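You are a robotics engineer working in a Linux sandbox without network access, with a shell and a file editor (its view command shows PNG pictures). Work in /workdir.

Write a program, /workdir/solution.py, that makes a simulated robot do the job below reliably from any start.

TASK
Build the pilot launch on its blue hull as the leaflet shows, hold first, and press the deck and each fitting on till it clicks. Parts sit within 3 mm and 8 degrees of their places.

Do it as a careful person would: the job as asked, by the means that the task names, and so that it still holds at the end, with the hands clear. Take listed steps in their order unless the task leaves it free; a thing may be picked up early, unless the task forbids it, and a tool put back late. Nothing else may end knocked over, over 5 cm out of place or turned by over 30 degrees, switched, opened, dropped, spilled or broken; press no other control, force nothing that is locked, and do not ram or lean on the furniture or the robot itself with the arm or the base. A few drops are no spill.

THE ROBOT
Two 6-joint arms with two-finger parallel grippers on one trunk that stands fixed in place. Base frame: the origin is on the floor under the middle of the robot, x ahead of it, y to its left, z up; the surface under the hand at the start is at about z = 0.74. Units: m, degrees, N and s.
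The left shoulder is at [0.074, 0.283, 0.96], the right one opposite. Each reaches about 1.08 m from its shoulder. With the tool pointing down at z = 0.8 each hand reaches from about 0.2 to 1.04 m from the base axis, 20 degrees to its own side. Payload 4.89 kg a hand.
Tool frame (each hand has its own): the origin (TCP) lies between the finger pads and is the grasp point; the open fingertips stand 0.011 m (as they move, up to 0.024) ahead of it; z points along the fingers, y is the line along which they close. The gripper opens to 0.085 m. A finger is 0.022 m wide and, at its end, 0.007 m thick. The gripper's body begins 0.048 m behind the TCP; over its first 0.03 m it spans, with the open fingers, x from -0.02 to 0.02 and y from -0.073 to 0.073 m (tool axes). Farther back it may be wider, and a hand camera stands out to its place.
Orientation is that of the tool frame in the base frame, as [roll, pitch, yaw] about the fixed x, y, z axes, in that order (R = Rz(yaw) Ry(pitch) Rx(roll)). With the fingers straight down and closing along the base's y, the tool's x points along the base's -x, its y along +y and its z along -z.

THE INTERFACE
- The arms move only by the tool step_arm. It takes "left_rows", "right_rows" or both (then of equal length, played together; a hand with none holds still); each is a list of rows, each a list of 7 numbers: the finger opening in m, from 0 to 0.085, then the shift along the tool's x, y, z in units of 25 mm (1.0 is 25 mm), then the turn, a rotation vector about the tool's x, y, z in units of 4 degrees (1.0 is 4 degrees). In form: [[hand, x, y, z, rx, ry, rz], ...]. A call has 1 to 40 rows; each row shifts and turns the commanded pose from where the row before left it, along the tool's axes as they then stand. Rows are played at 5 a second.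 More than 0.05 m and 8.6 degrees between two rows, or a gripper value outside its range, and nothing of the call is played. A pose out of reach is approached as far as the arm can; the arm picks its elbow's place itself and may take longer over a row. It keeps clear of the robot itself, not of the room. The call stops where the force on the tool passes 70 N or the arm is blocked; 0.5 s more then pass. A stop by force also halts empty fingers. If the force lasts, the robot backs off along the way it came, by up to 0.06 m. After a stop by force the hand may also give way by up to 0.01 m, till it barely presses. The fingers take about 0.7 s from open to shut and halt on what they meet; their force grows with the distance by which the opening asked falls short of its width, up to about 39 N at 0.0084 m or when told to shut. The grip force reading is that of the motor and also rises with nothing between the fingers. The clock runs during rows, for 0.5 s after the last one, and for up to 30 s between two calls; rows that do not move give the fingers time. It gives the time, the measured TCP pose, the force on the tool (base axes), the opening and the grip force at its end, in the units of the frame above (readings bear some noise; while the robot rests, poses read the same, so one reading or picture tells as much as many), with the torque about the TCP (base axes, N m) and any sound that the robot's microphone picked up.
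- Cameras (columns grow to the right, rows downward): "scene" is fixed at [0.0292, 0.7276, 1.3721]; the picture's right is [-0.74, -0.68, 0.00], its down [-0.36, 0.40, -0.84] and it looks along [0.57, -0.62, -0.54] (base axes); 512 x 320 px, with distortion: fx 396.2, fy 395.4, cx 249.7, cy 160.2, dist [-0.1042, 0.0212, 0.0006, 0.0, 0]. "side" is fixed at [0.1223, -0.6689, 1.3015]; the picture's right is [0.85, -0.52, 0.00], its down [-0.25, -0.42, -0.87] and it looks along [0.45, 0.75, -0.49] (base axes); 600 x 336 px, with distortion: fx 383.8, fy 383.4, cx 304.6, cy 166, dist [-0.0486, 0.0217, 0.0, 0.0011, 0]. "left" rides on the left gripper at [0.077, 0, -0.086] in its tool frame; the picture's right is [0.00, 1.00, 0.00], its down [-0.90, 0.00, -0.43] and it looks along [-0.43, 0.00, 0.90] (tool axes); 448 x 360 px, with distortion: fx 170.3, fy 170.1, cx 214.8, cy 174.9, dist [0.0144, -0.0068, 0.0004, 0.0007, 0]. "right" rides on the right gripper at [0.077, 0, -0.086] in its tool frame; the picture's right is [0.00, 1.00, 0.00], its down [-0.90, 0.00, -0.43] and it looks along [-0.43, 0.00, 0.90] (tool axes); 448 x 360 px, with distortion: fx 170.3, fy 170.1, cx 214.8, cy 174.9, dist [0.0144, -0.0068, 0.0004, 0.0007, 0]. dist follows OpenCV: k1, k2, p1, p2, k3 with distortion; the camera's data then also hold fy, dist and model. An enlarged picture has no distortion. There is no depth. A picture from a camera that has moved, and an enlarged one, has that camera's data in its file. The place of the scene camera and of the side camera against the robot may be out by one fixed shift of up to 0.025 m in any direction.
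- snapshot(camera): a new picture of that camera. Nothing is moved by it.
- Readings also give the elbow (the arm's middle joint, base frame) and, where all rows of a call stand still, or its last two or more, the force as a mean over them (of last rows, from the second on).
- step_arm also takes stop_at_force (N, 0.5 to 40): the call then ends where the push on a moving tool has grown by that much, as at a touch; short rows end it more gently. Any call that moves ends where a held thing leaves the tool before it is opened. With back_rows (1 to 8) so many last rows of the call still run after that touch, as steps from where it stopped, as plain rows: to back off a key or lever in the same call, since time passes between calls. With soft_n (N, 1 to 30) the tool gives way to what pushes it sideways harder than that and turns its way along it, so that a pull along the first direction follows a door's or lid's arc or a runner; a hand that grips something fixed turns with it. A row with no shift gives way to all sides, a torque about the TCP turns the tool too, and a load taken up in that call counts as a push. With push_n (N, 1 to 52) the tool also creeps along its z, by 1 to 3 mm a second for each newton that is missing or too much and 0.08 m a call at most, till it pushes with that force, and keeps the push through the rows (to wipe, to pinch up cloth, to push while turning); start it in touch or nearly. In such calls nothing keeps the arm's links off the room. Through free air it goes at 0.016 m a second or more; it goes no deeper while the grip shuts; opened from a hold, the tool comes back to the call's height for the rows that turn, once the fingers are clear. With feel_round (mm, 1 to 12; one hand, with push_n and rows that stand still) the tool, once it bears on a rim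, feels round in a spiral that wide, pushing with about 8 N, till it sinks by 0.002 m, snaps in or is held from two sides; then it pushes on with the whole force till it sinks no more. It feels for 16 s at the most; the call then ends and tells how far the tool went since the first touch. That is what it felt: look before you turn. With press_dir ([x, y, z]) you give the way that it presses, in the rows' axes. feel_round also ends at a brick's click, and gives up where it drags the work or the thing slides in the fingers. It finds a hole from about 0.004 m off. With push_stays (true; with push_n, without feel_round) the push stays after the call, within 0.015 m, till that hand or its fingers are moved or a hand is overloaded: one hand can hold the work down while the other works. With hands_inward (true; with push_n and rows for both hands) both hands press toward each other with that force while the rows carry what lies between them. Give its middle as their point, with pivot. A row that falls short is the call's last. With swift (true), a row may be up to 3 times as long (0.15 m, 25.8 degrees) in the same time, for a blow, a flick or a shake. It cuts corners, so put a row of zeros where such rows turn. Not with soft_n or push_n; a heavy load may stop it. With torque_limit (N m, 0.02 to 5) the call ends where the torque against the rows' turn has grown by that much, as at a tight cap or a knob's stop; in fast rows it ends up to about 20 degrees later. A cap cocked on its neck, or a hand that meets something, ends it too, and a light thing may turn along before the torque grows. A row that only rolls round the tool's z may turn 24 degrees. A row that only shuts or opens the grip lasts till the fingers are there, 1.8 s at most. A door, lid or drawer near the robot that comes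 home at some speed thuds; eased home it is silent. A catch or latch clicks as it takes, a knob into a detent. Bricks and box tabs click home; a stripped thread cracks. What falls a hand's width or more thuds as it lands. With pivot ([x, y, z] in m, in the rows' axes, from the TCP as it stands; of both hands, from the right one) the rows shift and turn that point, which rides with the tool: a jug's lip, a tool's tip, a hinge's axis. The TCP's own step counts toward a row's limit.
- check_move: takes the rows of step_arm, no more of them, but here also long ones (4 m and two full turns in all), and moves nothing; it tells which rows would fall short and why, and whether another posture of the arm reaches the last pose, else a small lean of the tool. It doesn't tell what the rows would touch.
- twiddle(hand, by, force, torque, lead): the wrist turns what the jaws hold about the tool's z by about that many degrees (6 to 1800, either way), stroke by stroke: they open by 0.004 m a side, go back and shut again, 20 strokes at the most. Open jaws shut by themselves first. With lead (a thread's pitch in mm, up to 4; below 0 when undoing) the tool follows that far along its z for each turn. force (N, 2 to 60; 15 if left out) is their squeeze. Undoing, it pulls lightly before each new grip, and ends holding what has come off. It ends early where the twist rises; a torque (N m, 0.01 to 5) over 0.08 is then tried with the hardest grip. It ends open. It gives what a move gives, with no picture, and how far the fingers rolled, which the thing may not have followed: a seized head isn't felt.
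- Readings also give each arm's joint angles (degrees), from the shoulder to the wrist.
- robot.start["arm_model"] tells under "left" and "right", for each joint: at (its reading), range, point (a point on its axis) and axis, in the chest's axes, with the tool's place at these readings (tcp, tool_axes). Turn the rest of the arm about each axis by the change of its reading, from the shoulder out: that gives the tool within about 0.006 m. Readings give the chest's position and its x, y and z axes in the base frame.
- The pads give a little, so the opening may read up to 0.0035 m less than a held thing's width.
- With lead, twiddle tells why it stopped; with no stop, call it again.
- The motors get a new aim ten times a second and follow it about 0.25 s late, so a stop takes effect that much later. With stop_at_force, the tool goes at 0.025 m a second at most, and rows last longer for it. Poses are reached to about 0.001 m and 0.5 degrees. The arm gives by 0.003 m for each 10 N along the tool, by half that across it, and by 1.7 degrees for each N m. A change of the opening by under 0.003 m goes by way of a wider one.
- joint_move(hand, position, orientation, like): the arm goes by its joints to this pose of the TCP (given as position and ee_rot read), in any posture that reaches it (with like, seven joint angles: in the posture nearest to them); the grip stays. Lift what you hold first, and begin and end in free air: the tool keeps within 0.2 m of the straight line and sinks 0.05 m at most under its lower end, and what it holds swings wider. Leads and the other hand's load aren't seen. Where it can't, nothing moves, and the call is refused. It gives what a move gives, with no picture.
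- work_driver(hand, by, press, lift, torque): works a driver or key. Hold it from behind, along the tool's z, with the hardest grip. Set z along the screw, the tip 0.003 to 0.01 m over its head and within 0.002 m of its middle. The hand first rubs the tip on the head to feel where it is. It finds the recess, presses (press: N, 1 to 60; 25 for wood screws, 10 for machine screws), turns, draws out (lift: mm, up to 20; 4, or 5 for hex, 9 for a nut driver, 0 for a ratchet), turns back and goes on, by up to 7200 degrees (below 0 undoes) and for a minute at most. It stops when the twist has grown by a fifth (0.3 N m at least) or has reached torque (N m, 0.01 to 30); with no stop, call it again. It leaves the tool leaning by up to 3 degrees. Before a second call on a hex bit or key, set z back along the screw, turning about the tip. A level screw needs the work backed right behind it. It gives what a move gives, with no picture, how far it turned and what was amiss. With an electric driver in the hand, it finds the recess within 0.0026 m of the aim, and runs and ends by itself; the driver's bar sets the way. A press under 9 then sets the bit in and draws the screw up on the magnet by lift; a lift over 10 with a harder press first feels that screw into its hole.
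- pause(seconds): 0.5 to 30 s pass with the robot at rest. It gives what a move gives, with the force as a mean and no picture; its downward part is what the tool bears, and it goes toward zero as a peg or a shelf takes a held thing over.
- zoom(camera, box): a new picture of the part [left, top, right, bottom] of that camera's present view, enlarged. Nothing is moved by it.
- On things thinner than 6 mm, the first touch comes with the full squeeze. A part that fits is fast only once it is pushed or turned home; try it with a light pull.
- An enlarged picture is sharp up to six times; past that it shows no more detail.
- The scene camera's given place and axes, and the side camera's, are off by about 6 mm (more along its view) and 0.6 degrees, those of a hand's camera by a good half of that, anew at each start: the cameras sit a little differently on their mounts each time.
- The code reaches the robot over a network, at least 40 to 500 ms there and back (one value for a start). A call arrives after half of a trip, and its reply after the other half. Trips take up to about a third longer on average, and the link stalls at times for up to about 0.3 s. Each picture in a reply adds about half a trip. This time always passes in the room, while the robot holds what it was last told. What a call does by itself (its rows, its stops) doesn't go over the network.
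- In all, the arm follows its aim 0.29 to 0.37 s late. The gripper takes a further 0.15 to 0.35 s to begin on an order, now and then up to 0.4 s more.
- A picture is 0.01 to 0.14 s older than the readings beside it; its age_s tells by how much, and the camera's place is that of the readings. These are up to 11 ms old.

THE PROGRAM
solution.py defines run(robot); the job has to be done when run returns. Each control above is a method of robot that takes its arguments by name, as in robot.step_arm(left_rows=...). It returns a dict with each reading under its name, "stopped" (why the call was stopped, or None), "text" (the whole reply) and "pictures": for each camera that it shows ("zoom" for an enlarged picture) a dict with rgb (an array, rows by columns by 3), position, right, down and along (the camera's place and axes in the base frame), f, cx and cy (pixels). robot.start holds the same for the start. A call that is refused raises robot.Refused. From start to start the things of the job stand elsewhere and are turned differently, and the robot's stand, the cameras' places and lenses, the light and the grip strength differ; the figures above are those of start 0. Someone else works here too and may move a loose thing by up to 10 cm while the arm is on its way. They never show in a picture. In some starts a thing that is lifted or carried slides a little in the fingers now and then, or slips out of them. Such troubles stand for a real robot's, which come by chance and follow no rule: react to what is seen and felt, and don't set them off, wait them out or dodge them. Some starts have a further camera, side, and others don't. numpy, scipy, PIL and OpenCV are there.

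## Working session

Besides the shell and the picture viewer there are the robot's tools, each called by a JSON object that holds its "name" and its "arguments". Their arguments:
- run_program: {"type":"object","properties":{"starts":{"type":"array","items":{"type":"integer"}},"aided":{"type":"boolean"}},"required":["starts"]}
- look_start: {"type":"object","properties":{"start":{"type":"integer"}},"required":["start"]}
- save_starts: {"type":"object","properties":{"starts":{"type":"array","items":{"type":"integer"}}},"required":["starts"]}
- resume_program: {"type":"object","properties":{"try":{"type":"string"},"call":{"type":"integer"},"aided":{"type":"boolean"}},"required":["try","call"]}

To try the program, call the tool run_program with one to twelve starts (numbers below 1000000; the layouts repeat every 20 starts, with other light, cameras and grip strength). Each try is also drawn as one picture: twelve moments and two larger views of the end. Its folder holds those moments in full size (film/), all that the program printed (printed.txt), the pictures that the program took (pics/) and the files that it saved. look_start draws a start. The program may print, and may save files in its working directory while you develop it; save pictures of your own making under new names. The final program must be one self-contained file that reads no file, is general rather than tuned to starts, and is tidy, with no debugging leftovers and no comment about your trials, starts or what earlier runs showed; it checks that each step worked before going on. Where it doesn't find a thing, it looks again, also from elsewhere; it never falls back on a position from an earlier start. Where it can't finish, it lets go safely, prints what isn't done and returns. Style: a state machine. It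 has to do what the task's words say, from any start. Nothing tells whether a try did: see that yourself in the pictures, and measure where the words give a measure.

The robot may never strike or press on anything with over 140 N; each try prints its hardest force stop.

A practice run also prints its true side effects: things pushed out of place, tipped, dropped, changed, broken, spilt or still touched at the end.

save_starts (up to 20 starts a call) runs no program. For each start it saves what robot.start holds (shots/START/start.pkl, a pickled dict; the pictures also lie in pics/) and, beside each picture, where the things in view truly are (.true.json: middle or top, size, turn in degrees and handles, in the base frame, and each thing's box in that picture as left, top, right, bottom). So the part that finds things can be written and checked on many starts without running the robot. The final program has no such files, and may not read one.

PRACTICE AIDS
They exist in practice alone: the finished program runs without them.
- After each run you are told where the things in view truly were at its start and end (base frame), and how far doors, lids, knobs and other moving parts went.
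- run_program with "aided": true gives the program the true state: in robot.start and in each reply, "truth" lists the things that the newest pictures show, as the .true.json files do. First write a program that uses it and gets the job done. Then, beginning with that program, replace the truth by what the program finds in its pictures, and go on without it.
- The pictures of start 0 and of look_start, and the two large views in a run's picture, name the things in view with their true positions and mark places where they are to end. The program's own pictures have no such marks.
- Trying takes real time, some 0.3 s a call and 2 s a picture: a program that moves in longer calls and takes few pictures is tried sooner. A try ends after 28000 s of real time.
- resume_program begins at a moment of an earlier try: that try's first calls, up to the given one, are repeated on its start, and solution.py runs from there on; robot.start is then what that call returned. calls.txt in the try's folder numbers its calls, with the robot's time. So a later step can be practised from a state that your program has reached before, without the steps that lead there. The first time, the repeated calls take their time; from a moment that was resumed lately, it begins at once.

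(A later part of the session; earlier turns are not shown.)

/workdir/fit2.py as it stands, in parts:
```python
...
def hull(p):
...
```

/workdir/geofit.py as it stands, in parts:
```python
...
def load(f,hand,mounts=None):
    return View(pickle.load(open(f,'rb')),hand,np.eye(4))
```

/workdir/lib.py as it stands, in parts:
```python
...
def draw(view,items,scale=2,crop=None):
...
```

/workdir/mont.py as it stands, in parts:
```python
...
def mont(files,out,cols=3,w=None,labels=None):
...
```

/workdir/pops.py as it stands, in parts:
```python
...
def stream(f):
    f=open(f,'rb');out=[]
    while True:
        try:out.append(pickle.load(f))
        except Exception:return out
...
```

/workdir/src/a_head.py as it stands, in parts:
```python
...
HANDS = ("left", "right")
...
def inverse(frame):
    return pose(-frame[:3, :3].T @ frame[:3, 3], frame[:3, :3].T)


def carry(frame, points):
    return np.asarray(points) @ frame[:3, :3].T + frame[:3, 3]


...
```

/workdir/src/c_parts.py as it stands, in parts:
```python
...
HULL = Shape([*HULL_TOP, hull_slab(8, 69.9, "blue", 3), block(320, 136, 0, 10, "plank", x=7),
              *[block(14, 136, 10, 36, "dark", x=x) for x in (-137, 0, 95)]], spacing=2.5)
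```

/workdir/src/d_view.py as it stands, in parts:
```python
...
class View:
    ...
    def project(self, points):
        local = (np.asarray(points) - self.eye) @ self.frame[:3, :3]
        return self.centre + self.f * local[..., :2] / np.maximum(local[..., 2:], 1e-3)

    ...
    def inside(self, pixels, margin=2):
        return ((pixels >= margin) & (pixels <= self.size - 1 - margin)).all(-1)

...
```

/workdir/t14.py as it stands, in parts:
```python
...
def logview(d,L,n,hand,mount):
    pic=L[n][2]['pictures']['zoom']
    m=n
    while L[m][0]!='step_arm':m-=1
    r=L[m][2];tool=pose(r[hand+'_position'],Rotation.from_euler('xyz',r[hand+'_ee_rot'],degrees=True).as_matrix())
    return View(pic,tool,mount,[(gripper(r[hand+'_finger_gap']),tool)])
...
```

```bash
cd /workdir && cat dev/log.py dev/which.py dev/exp1.py && cat t12.py && cat lib.py summ.py
```

```text
import pickle as _pickle, traceback as _tb, time as _time
_T=[0.0]
_ev=open('events.txt','w')
def _say(*a):
    _ev.write(' '.join(str(x) for x in a)+'\n');_ev.flush()
def _r(v,n=1):return '['+' '.join('%.*f'%(n,x) for x in v)+']'
class _Logged:
    def __init__(s,robot):
        s._r=robot;s.start=robot.start;s.Refused=robot.Refused;s.n=0
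        s._f=open('log.pkl','wb');_pickle.dump(('start',{},dict(robot.start)),s._f)
    def __getattr__(s,name):
        def call(**kw):
            s.n+=1
            try:r=getattr(s._r,name)(**kw)
            except s._r.Refused as e:
                _pickle.dump((name,kw,('refused',str(e))),s._f);s._f.flush();print('REFUSED',name,e);raise
            d=dict(r)
            if name not in('zoom','snapshot'):d.pop('pictures',None)
            _pickle.dump((name,kw,d),s._f);s._f.flush();_T[0]=r.get('time_s',_T[0])
            if name=='step_arm':
                h='left' if 'left_rows' in kw else 'right';o={k:v for k,v in kw.items() if not k.endswith('rows') and k!='press_dir'}
                x=[l[:90] for l in r['text'].split('\n') if not l.startswith(('left_','right_','chest','time_s',h+' joints'))]
                _say('     #%d'%s.n,h[0],len(kw[h+'_rows']),o,_r(np.array(r[h+'_position'])*1e3),'F',_r(r.get(h+'_mean force') or r[h+'_contact_force']),'gap %.1f'%(r[h+'_finger_gap']*1e3),*x)
            elif r.get('heard'):_say('     heard in picture:',r['heard'])
            return r
        return call
_fits=open('fits.pkl','wb');_B=[None,''];_depth=[0]
def _wrap_fit(name):
    f=globals()[name]
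    def g(view,kind,frame,*a,**k):
        m=f(view,kind,frame,*a,**k)
        if _depth[0]:return m
        d=inverse(view.tool)@m.frame@inverse(frame)@view.tool
        c=carry(frame,kind.shape.middle);dm=(carry(m.frame,kind.shape.middle)-c)@view.tool[:3,:3]
        _say('    ',name,kind.name,'d',_r(dm*1e3,1),_r(turn_of(d[:3,:3])),'met %.2f'%m.met)
        _dump(name,view,kind,frame,(m.frame,m.met));return m
    globals()[name]=g
def _dump(name,view,kind,frame,out):
    a=_B[0].plan.arm
    _pickle.dump(dict(state=_B[1],fn=name,kind=kind.name,frame=frame,out=out,n=_B[0].robot.n,tool=view.tool,cam=view.frame,gap=a.gap,tint=a.tint,hand=a.hand),_fits);_fits.flush()
for _n in('fit_standing','fit_held'):_wrap_fit(_n)
_pin=pinpoint
def pinpoint(view,tint,thing,*a,**k):
    _depth[0]+=1;out=_pin(view,tint,thing,*a,**k);_depth[0]-=1
    _dump('pinpoint',view,thing.kind,thing.frame,out and (out.frame,1))
    _say('     pinpoint','GONE' if out is None else 'moved %.1f mm %.0f deg'%(apart(thing.frame,out.frame)[0]*1e3,apart(thing.frame,out.frame)[1]));return out
_cal=calibrate
def calibrate(*a):
    out=_cal(*a);_say('     hull',_r(out[0][:3,3],4),'%.2f'%yaw_of(out[0]),'met %.2f'%out[2]);_pickle.dump(out,open('cal.pkl','wb'));return out
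_states=open('states.pkl','wb')
def _step(self,state):
    name=state.__name__;_B[:]=self,name;p=self.plan;t=''
    if name=='approach':
        T=p.thing.frame@p.hold;t='%s %s at %s like %.2f cost %.1f lean %.0f grip %d/%d final %s'%(p.thing.kind.name,p.arm.hand,_r(p.thing.middle,3),p.thing.likeness,p.cost,np.linalg.norm(tilt_and_yaw(T)[0]),p.grip.angle,p.grip.x,p.final)
    if name in('insert','set_down'):t='goal '+_r((p.goal@p.hold)[:3,3]*1e3)
    if name=='press_again':t=self.to_press[0].kind.name
    if name=='choose' and not self.fitted and not self.tries:_say('     found %d, least like %.2f'%(len(self.loose),min(x.likeness for x in self.loose)))
    _say('%.0fs #%d'%(_T[0],self.robot.n),name,t)
    _pickle.dump(dict(n=self.robot.n,state=name,hull=self.hull,leaflet=self.leaflet,table=self.table,tints=[a.tint for a in self.arms],loose=[(x.kind.name,x.frame,x.likeness) for x in self.loose],fitted=[(x.kind.name,x.frame) for x in self.fitted]),_states);_states.flush()
    if name=='lose_part':
        for c in('scene','side'):
            try:self.robot.snapshot(camera=c)
            except Exception:pass
    if name=='withdraw' and self.hull is not None and not self.holding:_closing(self)
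    return state()
def _closing(self):
    arm=self.arms[0];arm.opening=OPEN;ims=[]
    for off,yaw,lean in(((-0.22,0,0.30),0,20),((0,0.0,0.42),0,0)):
        self.travel(arm,stance(arm,self.hull[:3,3]+off,yaw,lean) if lean==0 else tool_at(self.hull[:3,3]+(-0.13,0,0.27),180,-15))
        ims.append(arm.look(carry(self.hull,box_corners((-.17,-.06,.05),(.2,.06,.17)))).rgb[:,:,::-1])
    cv2.imwrite('end.png',np.hstack(ims))
def _loop(self):
    state=self.find_hull
    while state:
        try:state=_step(self,state)
        except self.robot.Refused as refusal:
            state=self.report if self.trouble else self.give_up(f"a call was refused ({refusal})")
Builder.run=_loop
_run=run
def run(robot):
    try:_run(_Logged(robot))
    except Exception:print(_tb.format_exc());_say(_tb.format_exc())
    print('sim %.0f s, cpu %.0f s'%(_T[0],_time.process_time()))

_WHICH={0: (0.5705, 0.3381, 1.0489), 1: (0.6983, 0.3863, 1.0271), 2: (0.5665, 0.283, 1.0926), 3: (0.5055, 0.2419, 1.0637), 4: (0.5436, 0.3322, 1.0626), 5: (0.6458, 0.3055, 1.081), 6: (0.4905, 0.2715, 1.1177), 7: (0.4979, 0.2579, 1.0938), 8: (0.5784, 0.3423, 1.1129), 9: (0.6187, 0.3517, 1.1108), 10: (0.659, 0.3115, 1.0481), 11: (0.6251, 0.4197, 1.0554), 12: (0.6204, 0.2691, 1.0792), 13: (0.534, 0.1703, 1.1104), 14: (0.5808, 0.3758, 1.0822), 15: (0.5358, 0.319, 1.0926), 16: (0.5788, 0.356, 1.1129), 17: (0.5288, 0.1857, 1.0765), 18: (0.6206, 0.4801, 1.0509), 19: (0.6093, 0.2018, 1.0609)}
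def _which(robot):
    p=np.array(robot.start["left_position"]);s=min(_WHICH,key=lambda s:np.linalg.norm(p-_WHICH[s]))
    return s if np.linalg.norm(p-_WHICH[s])<.001 else -1

_STUD={'bollard':7,'winch':6,'towing post':7,'life raft':6,'cabin':6,'smoke stack':7,'vent':7,'wheelhouse':6,'roof':6,'radar dome':7,'mast':7,'deck':6}
_DO=['deck','cabin','vent','wheelhouse','roof','radar dome','mast','life raft','smoke stack']
_init=Builder.__init__
def _init2(self,robot):
    _init(self,robot)
    self.places.sort(key=lambda p:_DO.index(p[0].name) if p[0].name in _DO else 99)
    self.depth=(0.3,1.0,2.5)[_which(robot)%3]
    _say('     depth',self.depth)
Builder.__init__=_init2
_choose=Builder.choose
def choose(self):
    if self.places[0][0].name not in _DO:
        self.trouble='experiment over, open %d'%self.open_catches();return self.withdraw
    return _choose(self)
Builder.choose=choose
_insert=Builder.insert
def insert(self):
    plan,arm=self.plan,self.plan.arm;kind=plan.thing.kind
    if kind.name=='deck':return _insert(self)
    target=plan.goal@plan.hold;h=(_STUD[kind.name]-self.depth)*MM
    for height,stride in((0.022,0.005),(0.012,0.0015)):
        if arm.tool[2,3]-target[2,3]>height+0.002:arm.lower(target,[height],stride,4)
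    arm.lower(target,[h+0.002],0.0007,1.5)
    arm.lower(target,[h],0.0005,1.5)
    if self.has_lost_part():return self.lose_part
    arm.set_fingers(plan.grip.width*MM+RELEASE_PLAY)
    arm.trim();arm.rise(kind.shape.high[2]+0.01);self.holding=False
    arm.look(surroundings(kind.shape,plan.goal,0.01))
    return self.press_on
Builder.insert=insert
def press_on(self):
    plan=self.plan;thing=Thing(plan.thing.kind,plan.goal)
    x,gap,height=np.multiply({'roof':(0,32,10),'cabin':(0,0,32)}.get(thing.kind.name) or (0,0,thing.kind.shape.high[2]/MM),MM)
    arm=plan.arm;yaw=tilt_and_yaw(arm.tool)[1]
    tool=tool_at(carry(thing.frame,(x,0,height+fingertip(gap))),yaw)
    _say('     PRESS',thing.kind.name,_r(tool[:3,3]*1e3))
    arm.opening=gap;before=self.clicks()
    arm.move(shifted(tool,0.018*UP),0.01)
    arm.lower(tool,[0.010],0.0015,3)
    arm.lower(tool,[0.008,-0.002],0.0005,2)
    for force in np.linspace(2.5,5,10):
        if self.clicks()==before:arm.bear(force)
    _say('     PRESSED',thing.kind.name,'clicks',self.clicks()-before,'open',self.open_catches()+1,_r((arm.tool-tool)[:3,3]*1e3))
    arm.trim();arm.rise(0.03)
    return self.book
Builder.press_on=press_on
def check_catches(self):return self.choose
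Builder.check_catches=check_catches
from lib import *
def steepness(view,per_mm):
    across,down=(cv2.Sobel(view.smooth,-1,dx,1-dx,ksize=1)/2 for dx in(1,0))
    g=(across**2+down**2).sum(2)
    return cv2.GaussianBlur(g/(g+0.03**2),(0,0),0.15*per_mm)
def slide_between(before,after,shape,frame):
    points,pixels,normals,_=before.outline(shape,frame)
    across=normals@before.frame[:3,:2].T
    band=points[:,None]+np.arange(-1.5,1.6,0.3)[:,None]*MM*across[:,None]
    band=band.reshape(-1,3)
    per=pixels_per_mm(before,shape,frame)
    a=cv2.remap(steepness(before,per),before.project(band[None]).astype(np.float32),None,cv2.INTER_LINEAR)[0]
    slides=np.arange(-3,12,0.25)*MM
    moved=carry(after.tool@inverse(before.tool),band)-slides[:,None,None]*UP
    b=cv2.remap(steepness(after,per),after.project(moved).astype(np.float32),None,cv2.INTER_LINEAR)
    c=unit(b-b.mean(1,keepdims=True))@unit(a-a.mean())
    return slides[c.argmax()],c.max(),c[np.abs(slides-slides[c.argmax()])>1.5*MM].max()
rows=pickle.load(open('pairs.pkl','rb'))
def view(e):
    v=View(e['pic'],e['tool'],np.eye(4),[(gripper(e['gap']),e['tool'])]);v.frame=e['cam'];return v
from collections import defaultdict
R=defaultdict(list)
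for a,b in rows:
    k=K[a['kind']];s,c,c2=slide_between(view(a),view(b),k.shape,a['tool']@inverse(b['tool'])@b['frame'])
    R[k.name].append((s*1e3,c,c2))
    dz=(carry(b['out'][0],k.shape.middle)-carry(b['frame'],k.shape.middle))[2]*1e3
    if abs(s)>.6e-3 or c<.6:print(a['run'],a['n'],k.name,'slide %.2f corr %.2f next %.2f old %.1f'%(s*1e3,c,c2,-dz))
for k,v in R.items():v=np.array(v);print(k,len(v),'corr min %.2f med %.2f, next max %.2f'%(v[:,1].min(),np.median(v[:,1]),v[:,2].max()))
import glob,pickle,sys,os
_here=os.path.dirname(os.path.abspath(__file__))
exec(compile(''.join(open(f).read() for f in sorted(glob.glob(_here+'/src/[a-y]_*.py'))),'SRC','exec'))
np.set_printoptions(precision=4,suppress=True,linewidth=160)
from mont import mont
def draw(view,items,scale=2,crop=None):
    im=cv2.resize(np.ascontiguousarray(view.rgb[:,:,::-1]),None,fx=scale,fy=scale,interpolation=cv2.INTER_CUBIC)
    allp=[]
    for shape,frame in items:
        _,px,_,_=view.outline(shape,frame)
        for p in px:
            q=(p+.5)*scale-.5;cv2.circle(im,(int(round(q[0])),int(round(q[1]))),1 if scale>1 else 0,(255,0,255),-1);allp.append(q)
    if crop and allp:
        c=((np.min(allp,0)+np.max(allp,0))/2).astype(int)
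        im=cv2.getRectSubPix(im,(crop,crop),(float(c[0]),float(c[1])))
    return im
def dataset(start):
    f=sorted(glob.glob(f'{_here}/runs/01[012]_start{start}/data.pkl'))[-1]
    cal=pickle.load(open(_here+'/cal2.pkl','rb')) if os.path.exists(_here+'/cal2.pkl') else {}
    hull,out=pickle.load(open(f,'rb'));V=[]
    for tag,h,pic,tool,gap in out:
        v=View(pic,tool,cal[start][1][HANDS.index(h)] if start in cal else np.eye(4),[(gripper(gap),tool)]);v.tag=tag;v.hand=h;V.append(v)
    return (cal[start][0] if start in cal else hull),V
def bgr(v):return np.ascontiguousarray(v.rgb[:,:,::-1])

import json
NAMES={'steering servo':'servo','launch motor':'motor','launch battery':'battery','trim weight':'trim weight','main deck':'deck','deck bollard':'bollard','towing post':'towing post','anchor winch':'winch','launch cabin':'cabin','life raft':'life raft','mushroom vent':'vent','smoke stack':'smoke stack','wheelhouse':'wheelhouse','wheelhouse roof':'roof'}
K={k.name:k for k in KIT}
STARTS=(0,2,5,6,7,10,13,15,17,19)
def truth(s):
    T={}
    for f in glob.glob(f'{_here}/shots/{s%20}/pics/*.true.json'):
        for t in json.load(open(f))['things']:
            if t['name'] in NAMES:
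                k=K[NAMES[t['name']]];F=pose((*t['centre'][:2],TABLE),yaw=t['yaw'])
                T[k.name,tuple(t['centre'])]=(k,F@pose((-k.shape.middle[0],0,0)))
    return list(T.values())

def stream(f):
    f=open(f,'rb');out=[]
    while True:
        try:out.append(pickle.load(f))
        except Exception:return out
def fits(d,keep=lambda e:True):
    L=stream(d+'/log.pkl');out=[]
    for e in stream(d+'/fits.pkl'):
        if not keep(e):continue
        v=View(L[e['n']][2]['pictures']['zoom'],e['tool'],np.eye(4),[(gripper(e['gap']),e['tool'])]);v.frame=e['cam'];e['view']=v;e['k']=K[e['kind']];e['run']=d[5:];out.append(e)
    return out
import pickle,sys,re,numpy as np
def calls(d):
    f=open(d+'/log.pkl','rb');out=[]
    while True:
        try:out.append(pickle.load(f))
        except Exception:return out
QUIET=('choose','reach_down','grasp','carry_over','check_hold','release','inspect','book','check_catches','find_hull','tour','measure_hull','survey','report')
if __name__=='__main__':
  full='-a' in sys.argv
  for d in [a for a in sys.argv[1:] if a[0]!='-']:
    print('==',d,open(d+'/printed.txt').read().strip().replace('\n',' / ')[:300]);line='';goal=None;odd=True;nudges=0;fmax=0;st=''
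    def flush():
        if odd or full:print(' ',line)
    for l in open(d+'/events.txt'):
        l=l.rstrip()
        m=re.match(r'(\d+)s #(\d+) (\w+) ?(.*)',l)
        if m:
            if st in('insert','feel_in','reseat','press_again'):
                line+=' n%d F%.0f %s'%(nudges,fmax,last)
                odd|=nudges>6
            st=m[3];nudges=fmax=0
            if st=='approach':
                flush();odd=False
                a=re.match(r'(.*) (left|right) at .* cost (\S+) lean (\S+) grip (\S+) final (\S+)',m[4]);line='#%s %s %s%s%s%s'%(m[2],a[1][:9],a[2][0],' L'+a[4] if a[4]!='0' else '',' g'+a[5] if a[5]!='0/0' else '','' if a[6]=='True' else ' RELAY');goal=None
            elif st=='insert':goal=np.array(re.findall(r'-?[\d.]+',m[4]),float);line+=' |'
            elif st not in QUIET:line+=' <%s%s>'%(st,' '+m[4] if st=='press_again' else '');odd=True;goal=goal if st in('feel_in','reseat') else None
        elif 'pinpoint' in l:
            line+=' pin'+l.split()[2 if 'moved' in l else 1];odd|='GONE' in l
        elif 'fit_held' in l:
            v=re.findall(r'-?[\d.]+',l.split(' d ')[1]);line+=' held z%s p%s %s'%(v[2],v[4],v[6]);odd|=abs(float(v[2]))>2 or abs(float(v[4]))>1.5 or float(v[6])<.55
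        elif 'fit_standing' in l:
            v=re.findall(r'-?[\d.]+',l.split(' d ')[1]);line+=' %s(%s,%s %s)'%(st[0],v[0],v[1],v[6]);odd|=float(v[6])<.5
        elif l.startswith('     #'):
            v=re.search(r'\} \[(.*?)\] F \[(.*?)\]',l);p=np.array(v[1].split(),float);f=np.array(v[2].split(),float)
            heard=re.findall(r'heard: ([a-z, ]*?)(?: stopped|$| the | on )',l);stop=re.findall(r'stopped.*?: (.*)',l)
            last='' if goal is None else '[%.1f %.1f %.1f]'%tuple(p-goal)
            if st in('insert','feel_in','reseat','press_again'):nudges+=' 3 {}' in l;fmax=max(fmax,np.linalg.norm(f))
            if heard:line+=' '+heard[0].upper().replace(' ','');odd|=heard[0]!='snap'
            if stop and not('changed by' in stop[0] and st in('insert','set_down','press_again')):line+=' {%s:%s}'%(st,stop[0][:40]);odd=True
            elif stop and goal is not None:line+=' t%.1f'%(p-goal)[2]
        else:line+=' '+l.strip();odd=True
    flush()
```

```bash
cd /workdir && ls && ls runs | tail -30 && nproc && free -g && cp -r src src_015 && cat t14.py
```

```text
base.py
body.py
cal.pkl
cal.py
cal2.pkl
dev
e1.py
extra.pkl
fit1.py
fit2.py
fit3.py
fit4.py
fit5.py
fit6.py
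fit7.py
geofit.py
hull0.pkl
hull1.pkl
leaf.pkl
leaf.py
lib.py
mk.sh
mont.py
mounts0.pkl
ortho.py
pairs.pkl
pics
plantest.py
pops.py
pops2.py
rec.py
rect.py
runs
shots
solution.py
src
start0
summ.py
t1.py
t10.py
t11.py
t12.py
t13.py
t14.py
t2.py
t3.py
t4.py
t5.py
t6.py
t7.py
t8.py
t9.py
tb.py
tones.pkl
tones.py
011_start17
011_start19
011_start2
011_start5
011_start6
011_start7
012_start0
012_start15
012_start7
013_start0
014_start15
014_start20
015_start1
015_start11
015_start12
015_start14
015_start16
015_start18
015_start2
015_start3
015_start4
015_start5
015_start8
015_start9
016_start1
016_start16
016_start17
016_start3
016_start4
016_start8
2
               total        used        free      shared  buff/cache   available
Mem:               3           0           2           0           1           3
Swap:              0           0           0
from lib import *
import glob
def logview(d,L,n,hand,mount):
    pic=L[n][2]['pictures']['zoom']
    m=n
    while L[m][0]!='step_arm':m-=1
    r=L[m][2];tool=pose(r[hand+'_position'],Rotation.from_euler('xyz',r[hand+'_ee_rot'],degrees=True).as_matrix())
    return View(pic,tool,mount,[(gripper(r[hand+'_finger_gap']),tool)])
if __name__=='__main__':
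  for d in sorted(glob.glob('runs/015_start*'))[:8]:
    L=stream(d+'/log.pkl');S=stream(d+'/states.pkl')[-1];hull,mounts,_=pickle.load(open(d+'/cal.pkl','rb'))
    out={}
    for n in range(20,80):
        if L[n][0]!='zoom':continue
        h=L[n][1]['camera'];i=HANDS.index(h);v=logview(d,L,n,h,mounts[i]);c=against_wood(v.rgb,S['tints'][i])
        for name,pts in(('mint',[(x,y,70) for x in range(-110,100,10) for y in(-50,50)]+[(-155,0,70),(110,0,70),(175,0,70)]),('hold',[(x,y,36) for x in range(-80,80,10) for y in(-25,25)])):
            P=carry(hull,np.array(pts)*MM);ok=v.shows(P);px=v.project(P[ok]).round().astype(int)
            out.setdefault(name,[]).append(c[px[:,1],px[:,0]])
    print(d,*[(k,np.percentile(np.vstack(x),[5,50,95],axis=0).round(2).tolist()) for k,x in out.items()])
  ims=[]
  for d,kinds in(('runs/016_start3',('roof','radar dome','vent','mast')),('runs/016_start16',('roof','radar dome','vent','mast'))):
    for e in fits(d,lambda e:e['kind'] in kinds and e['state']=='reach_down'):ims.append(draw(e['view'],[(e['k'].shape,e['out'][0])],2,crop=560))
  mont(ims,'pics/a.png',4,w=460)
```

```bash
cd /workdir && cat mont.py && for d in runs/015_start*; do echo $d $(grep -c lose_part $d/events.txt) $(tr '\n' ' ' < $d/printed.txt | cut -c1-150); done; ls runs/015_start1 runs/015_start1/film; ls runs/015_start1/pics | head -5;  ls runs/015_start1/pics | wc -l; df -h /workdir | tail -1
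```

```text
import sys,cv2,numpy as np
def mont(files,out,cols=3,w=None,labels=None):
    ims=[cv2.imread(f) if isinstance(f,str) else f for f in files]
    if w: ims=[cv2.resize(i,(w,int(i.shape[0]*w/i.shape[1])),interpolation=cv2.INTER_CUBIC if w>i.shape[1] else cv2.INTER_AREA) for i in ims]
    H=max(i.shape[0] for i in ims);W=max(i.shape[1] for i in ims)
    rows=(len(ims)+cols-1)//cols
    M=np.zeros((rows*H,cols*W,3),np.uint8)
    for k,i in enumerate(ims):
        i=i.copy()
        if labels: cv2.putText(i,str(labels[k]),(3,14),0,0.5,(0,255,255),1)
        M[k//cols*H:k//cols*H+i.shape[0],k%cols*W:k%cols*W+i.shape[1]]=i
    cv2.imwrite(out,M)
if __name__=='__main__':
    mont(sys.argv[4:],sys.argv[1],int(sys.argv[2]),int(sys.argv[3]) or None,labels=[f.split('/')[-1] for f in sys.argv[4:]])
runs/015_start1 0 The pilot launch is built. sim 1418 s, cpu 22 s
runs/015_start11 1 Not done: every part is in place, but a catch has popped and wouldn't click again. sim 1776 s, cpu 24 s
runs/015_start12 1 Not done: every part is in place, but a catch has popped and wouldn't click again. sim 1713 s, cpu 23 s
runs/015_start14 2 Not done, as the winch wouldn't go in place: winch, towing post, life raft, cabin, smoke stack, vent, wheelhouse, roof, radar dome, mast sim 669 s, cp
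runs/015_start16 0 Not done: every part is in place, but a catch has popped and wouldn't click again. sim 1883 s, cpu 23 s
runs/015_start18 1 Not done, as the smoke stack wouldn't go in place: smoke stack, vent, wheelhouse, roof, radar dome, mast sim 717 s, cpu 21 s
runs/015_start2 2 Not done, as the motor wouldn't go in place: motor, servo, deck, bollard, bollard, bollard, bollard, winch, towing post, life raft, cabin, smoke stack
runs/015_start3 0 The pilot launch is built. sim 965 s, cpu 20 s
runs/015_start4 0 The pilot launch is built. sim 1147 s, cpu 21 s
runs/015_start5 1 Not done, as the motor is out of reach: motor, servo, deck, bollard, bollard, bollard, bollard, winch, towing post, life raft, cabin, smoke stack, ven
runs/015_start8 0 Not done: every part is in place, but a catch has popped and wouldn't click again. sim 1537 s, cpu 25 s
runs/015_start9 2 The pilot launch is built. sim 1612 s, cpu 25 s
runs/015_start1:
cal.pkl
calls.txt
end.png
events.txt
film
film.png
fits.pkl
log.pkl
pics
printed.txt
solution.py
states.pkl

runs/015_start1/film:
00_0s.png
01_38s.png
02_98s.png
03_153s.png
04_242s.png
05_335s.png
06_511s.png
07_705s.png
08_875s.png
09_1027s.png
10_1267s.png
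11_1418s.png
000_left.json
000_left.png
000_right.json
000_right.png
000_scene.json
300
/dev/vda        252G  4.5G   77G   6% /
```

View /workdir/start0/pics/000_side.png

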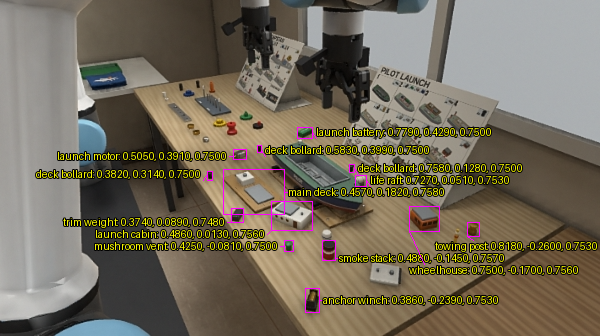

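```bash
cd /workdir && cat > t15.py <<'E'
from t14 import *
d='runs/015_start14'
L=stream(d+'/log.pkl');hull,mounts,_=pickle.load(open(d+'/cal.pkl','rb'))
ims=[];lab=[]
for n in range(1,100):
    if L[n][0]!='zoom':continue
    h=L[n][1]['camera'];v=logview(d,L,n,h,mounts[HANDS.index(h)])
    px=v.project(carry(hull,HULL.corners))
    if v.inside(px).mean()>.25 and abs(v.eye-hull[:3,3])[:2].max()>.17:ims.append(draw(v,[(HULL,hull)],1));lab.append(n)
print(lab)
mont(ims[:12],'pics/a.png',4,w=480,labels=lab)
E
python3 t15.py
```

```text
[9, 10, 49, 50]
```

View /workdir/pics/a.png

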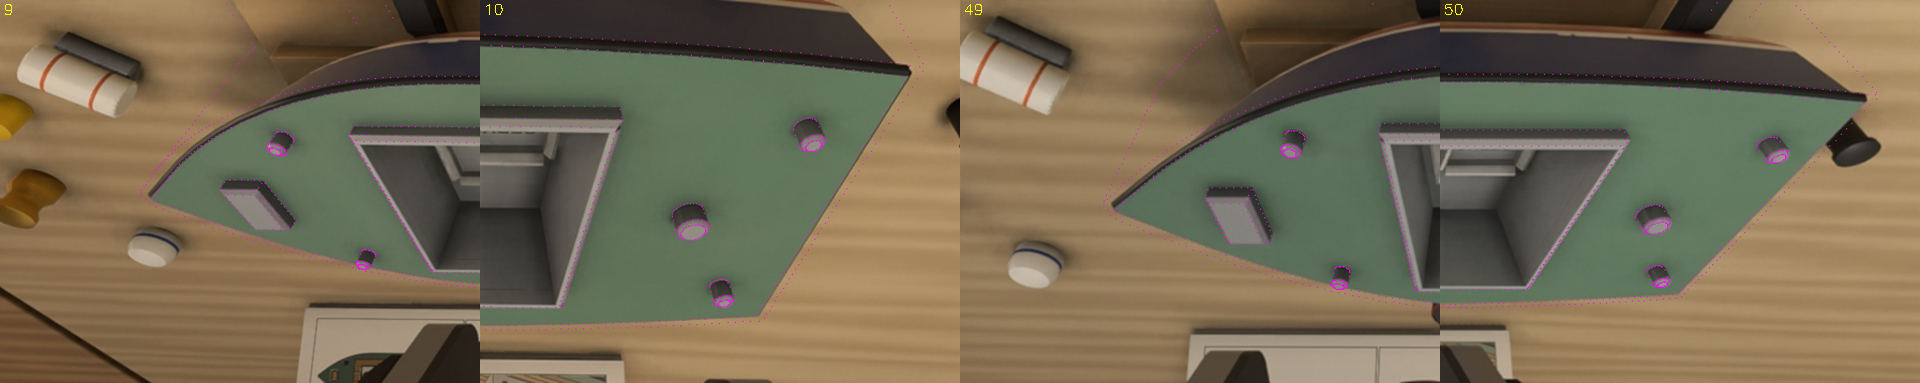

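```bash
cd /workdir && cat > t15.py <<'E'
from t14 import *
ims=[];lab=[]
for d in ('runs/015_start14','runs/015_start18','runs/015_start5'):
  L=stream(d+'/log.pkl');hull,mounts,_=pickle.load(open(d+'/cal.pkl','rb'))
  for n in range(1,90):
    if L[n][0]!='zoom':continue
    h=L[n][1]['camera'];v=logview(d,L,n,h,mounts[HANDS.index(h)])
    px=v.project(carry(hull,HULL.corners))
    if v.inside(px).mean()>.12 and abs(v.eye-hull[:3,3])[:2].max()>.145:ims.append(draw(v,[(HULL,hull)],1));lab.append((d[-2:],n,(carry(inverse(hull),v.eye)*1e3).round()))
print(lab)
mont(ims[:12],'pics/a.png',4,w=480,labels=lab)
E
python3 t15.py; python3 -c "
import cv2
a=cv2.imread('/workdir/runs/015_start14/film/11_669s.png');print(a.shape)"; ls runs/015_start14/film
```

```text
[('14', 9, array([ -33., -197.,  236.])), ('14', 10, array([ -33., -197.,  236.])), ('14', 24, array([ -76., -152.,  397.])), ('14', 27, array([ -76., -152.,  397.])), ('14', 28, array([ -76., -152.,  397.])), ('14', 49, array([  47., -202.,  240.])), ('14', 50, array([  47., -202.,  240.])), ('14', 64, array([  87., -152.,  400.])), ('14', 67, array([  87., -152.,  400.])), ('14', 68, array([  87., -152.,  400.])), ('18', 9, array([ -45., -205.,  240.])), ('18', 10, array([ -45., -205.,  240.])), ('18', 24, array([ -81., -160.,  402.])), ('18', 27, array([ -81., -160.,  402.])), ('18', 28, array([ -81., -160.,  402.])), ('18', 49, array([  39., -202.,  243.])), ('18', 50, array([  39., -202.,  243.])), ('18', 64, array([  85., -154.,  404.])), ('18', 67, array([  85., -154.,  404.])), ('18', 68, array([  85., -154.,  404.])), ('t5', 9, array([ -41., -199.,  242.])), ('t5', 10, array([ -41., -199.,  242.])), ('t5', 24, array([ -87., -154.,  400.])), ('t5', 27, array([ -87., -154.,  400.])), ('t5', 28, array([ -87., -154.,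  400.])), ('t5', 49, array([  38., -202.,  239.])), ('t5', 50, array([  38., -202.,  239.])), ('t5', 58, array([146.,  85., 396.])), ('t5', 59, array([146.,  85., 396.])), ('t5', 60, array([146.,  85., 396.])), ('t5', 64, array([  80., -152.,  398.])), ('t5', 67, array([  80., -152.,  398.])), ('t5', 68, array([  80., -152.,  398.]))]
(400, 640, 3)
00_0s.png
01_31s.png
02_65s.png
03_98s.png
04_128s.png
05_164s.png
06_221s.png
07_275s.png
08_347s.png
09_433s.png
10_555s.png
11_669s.png
```

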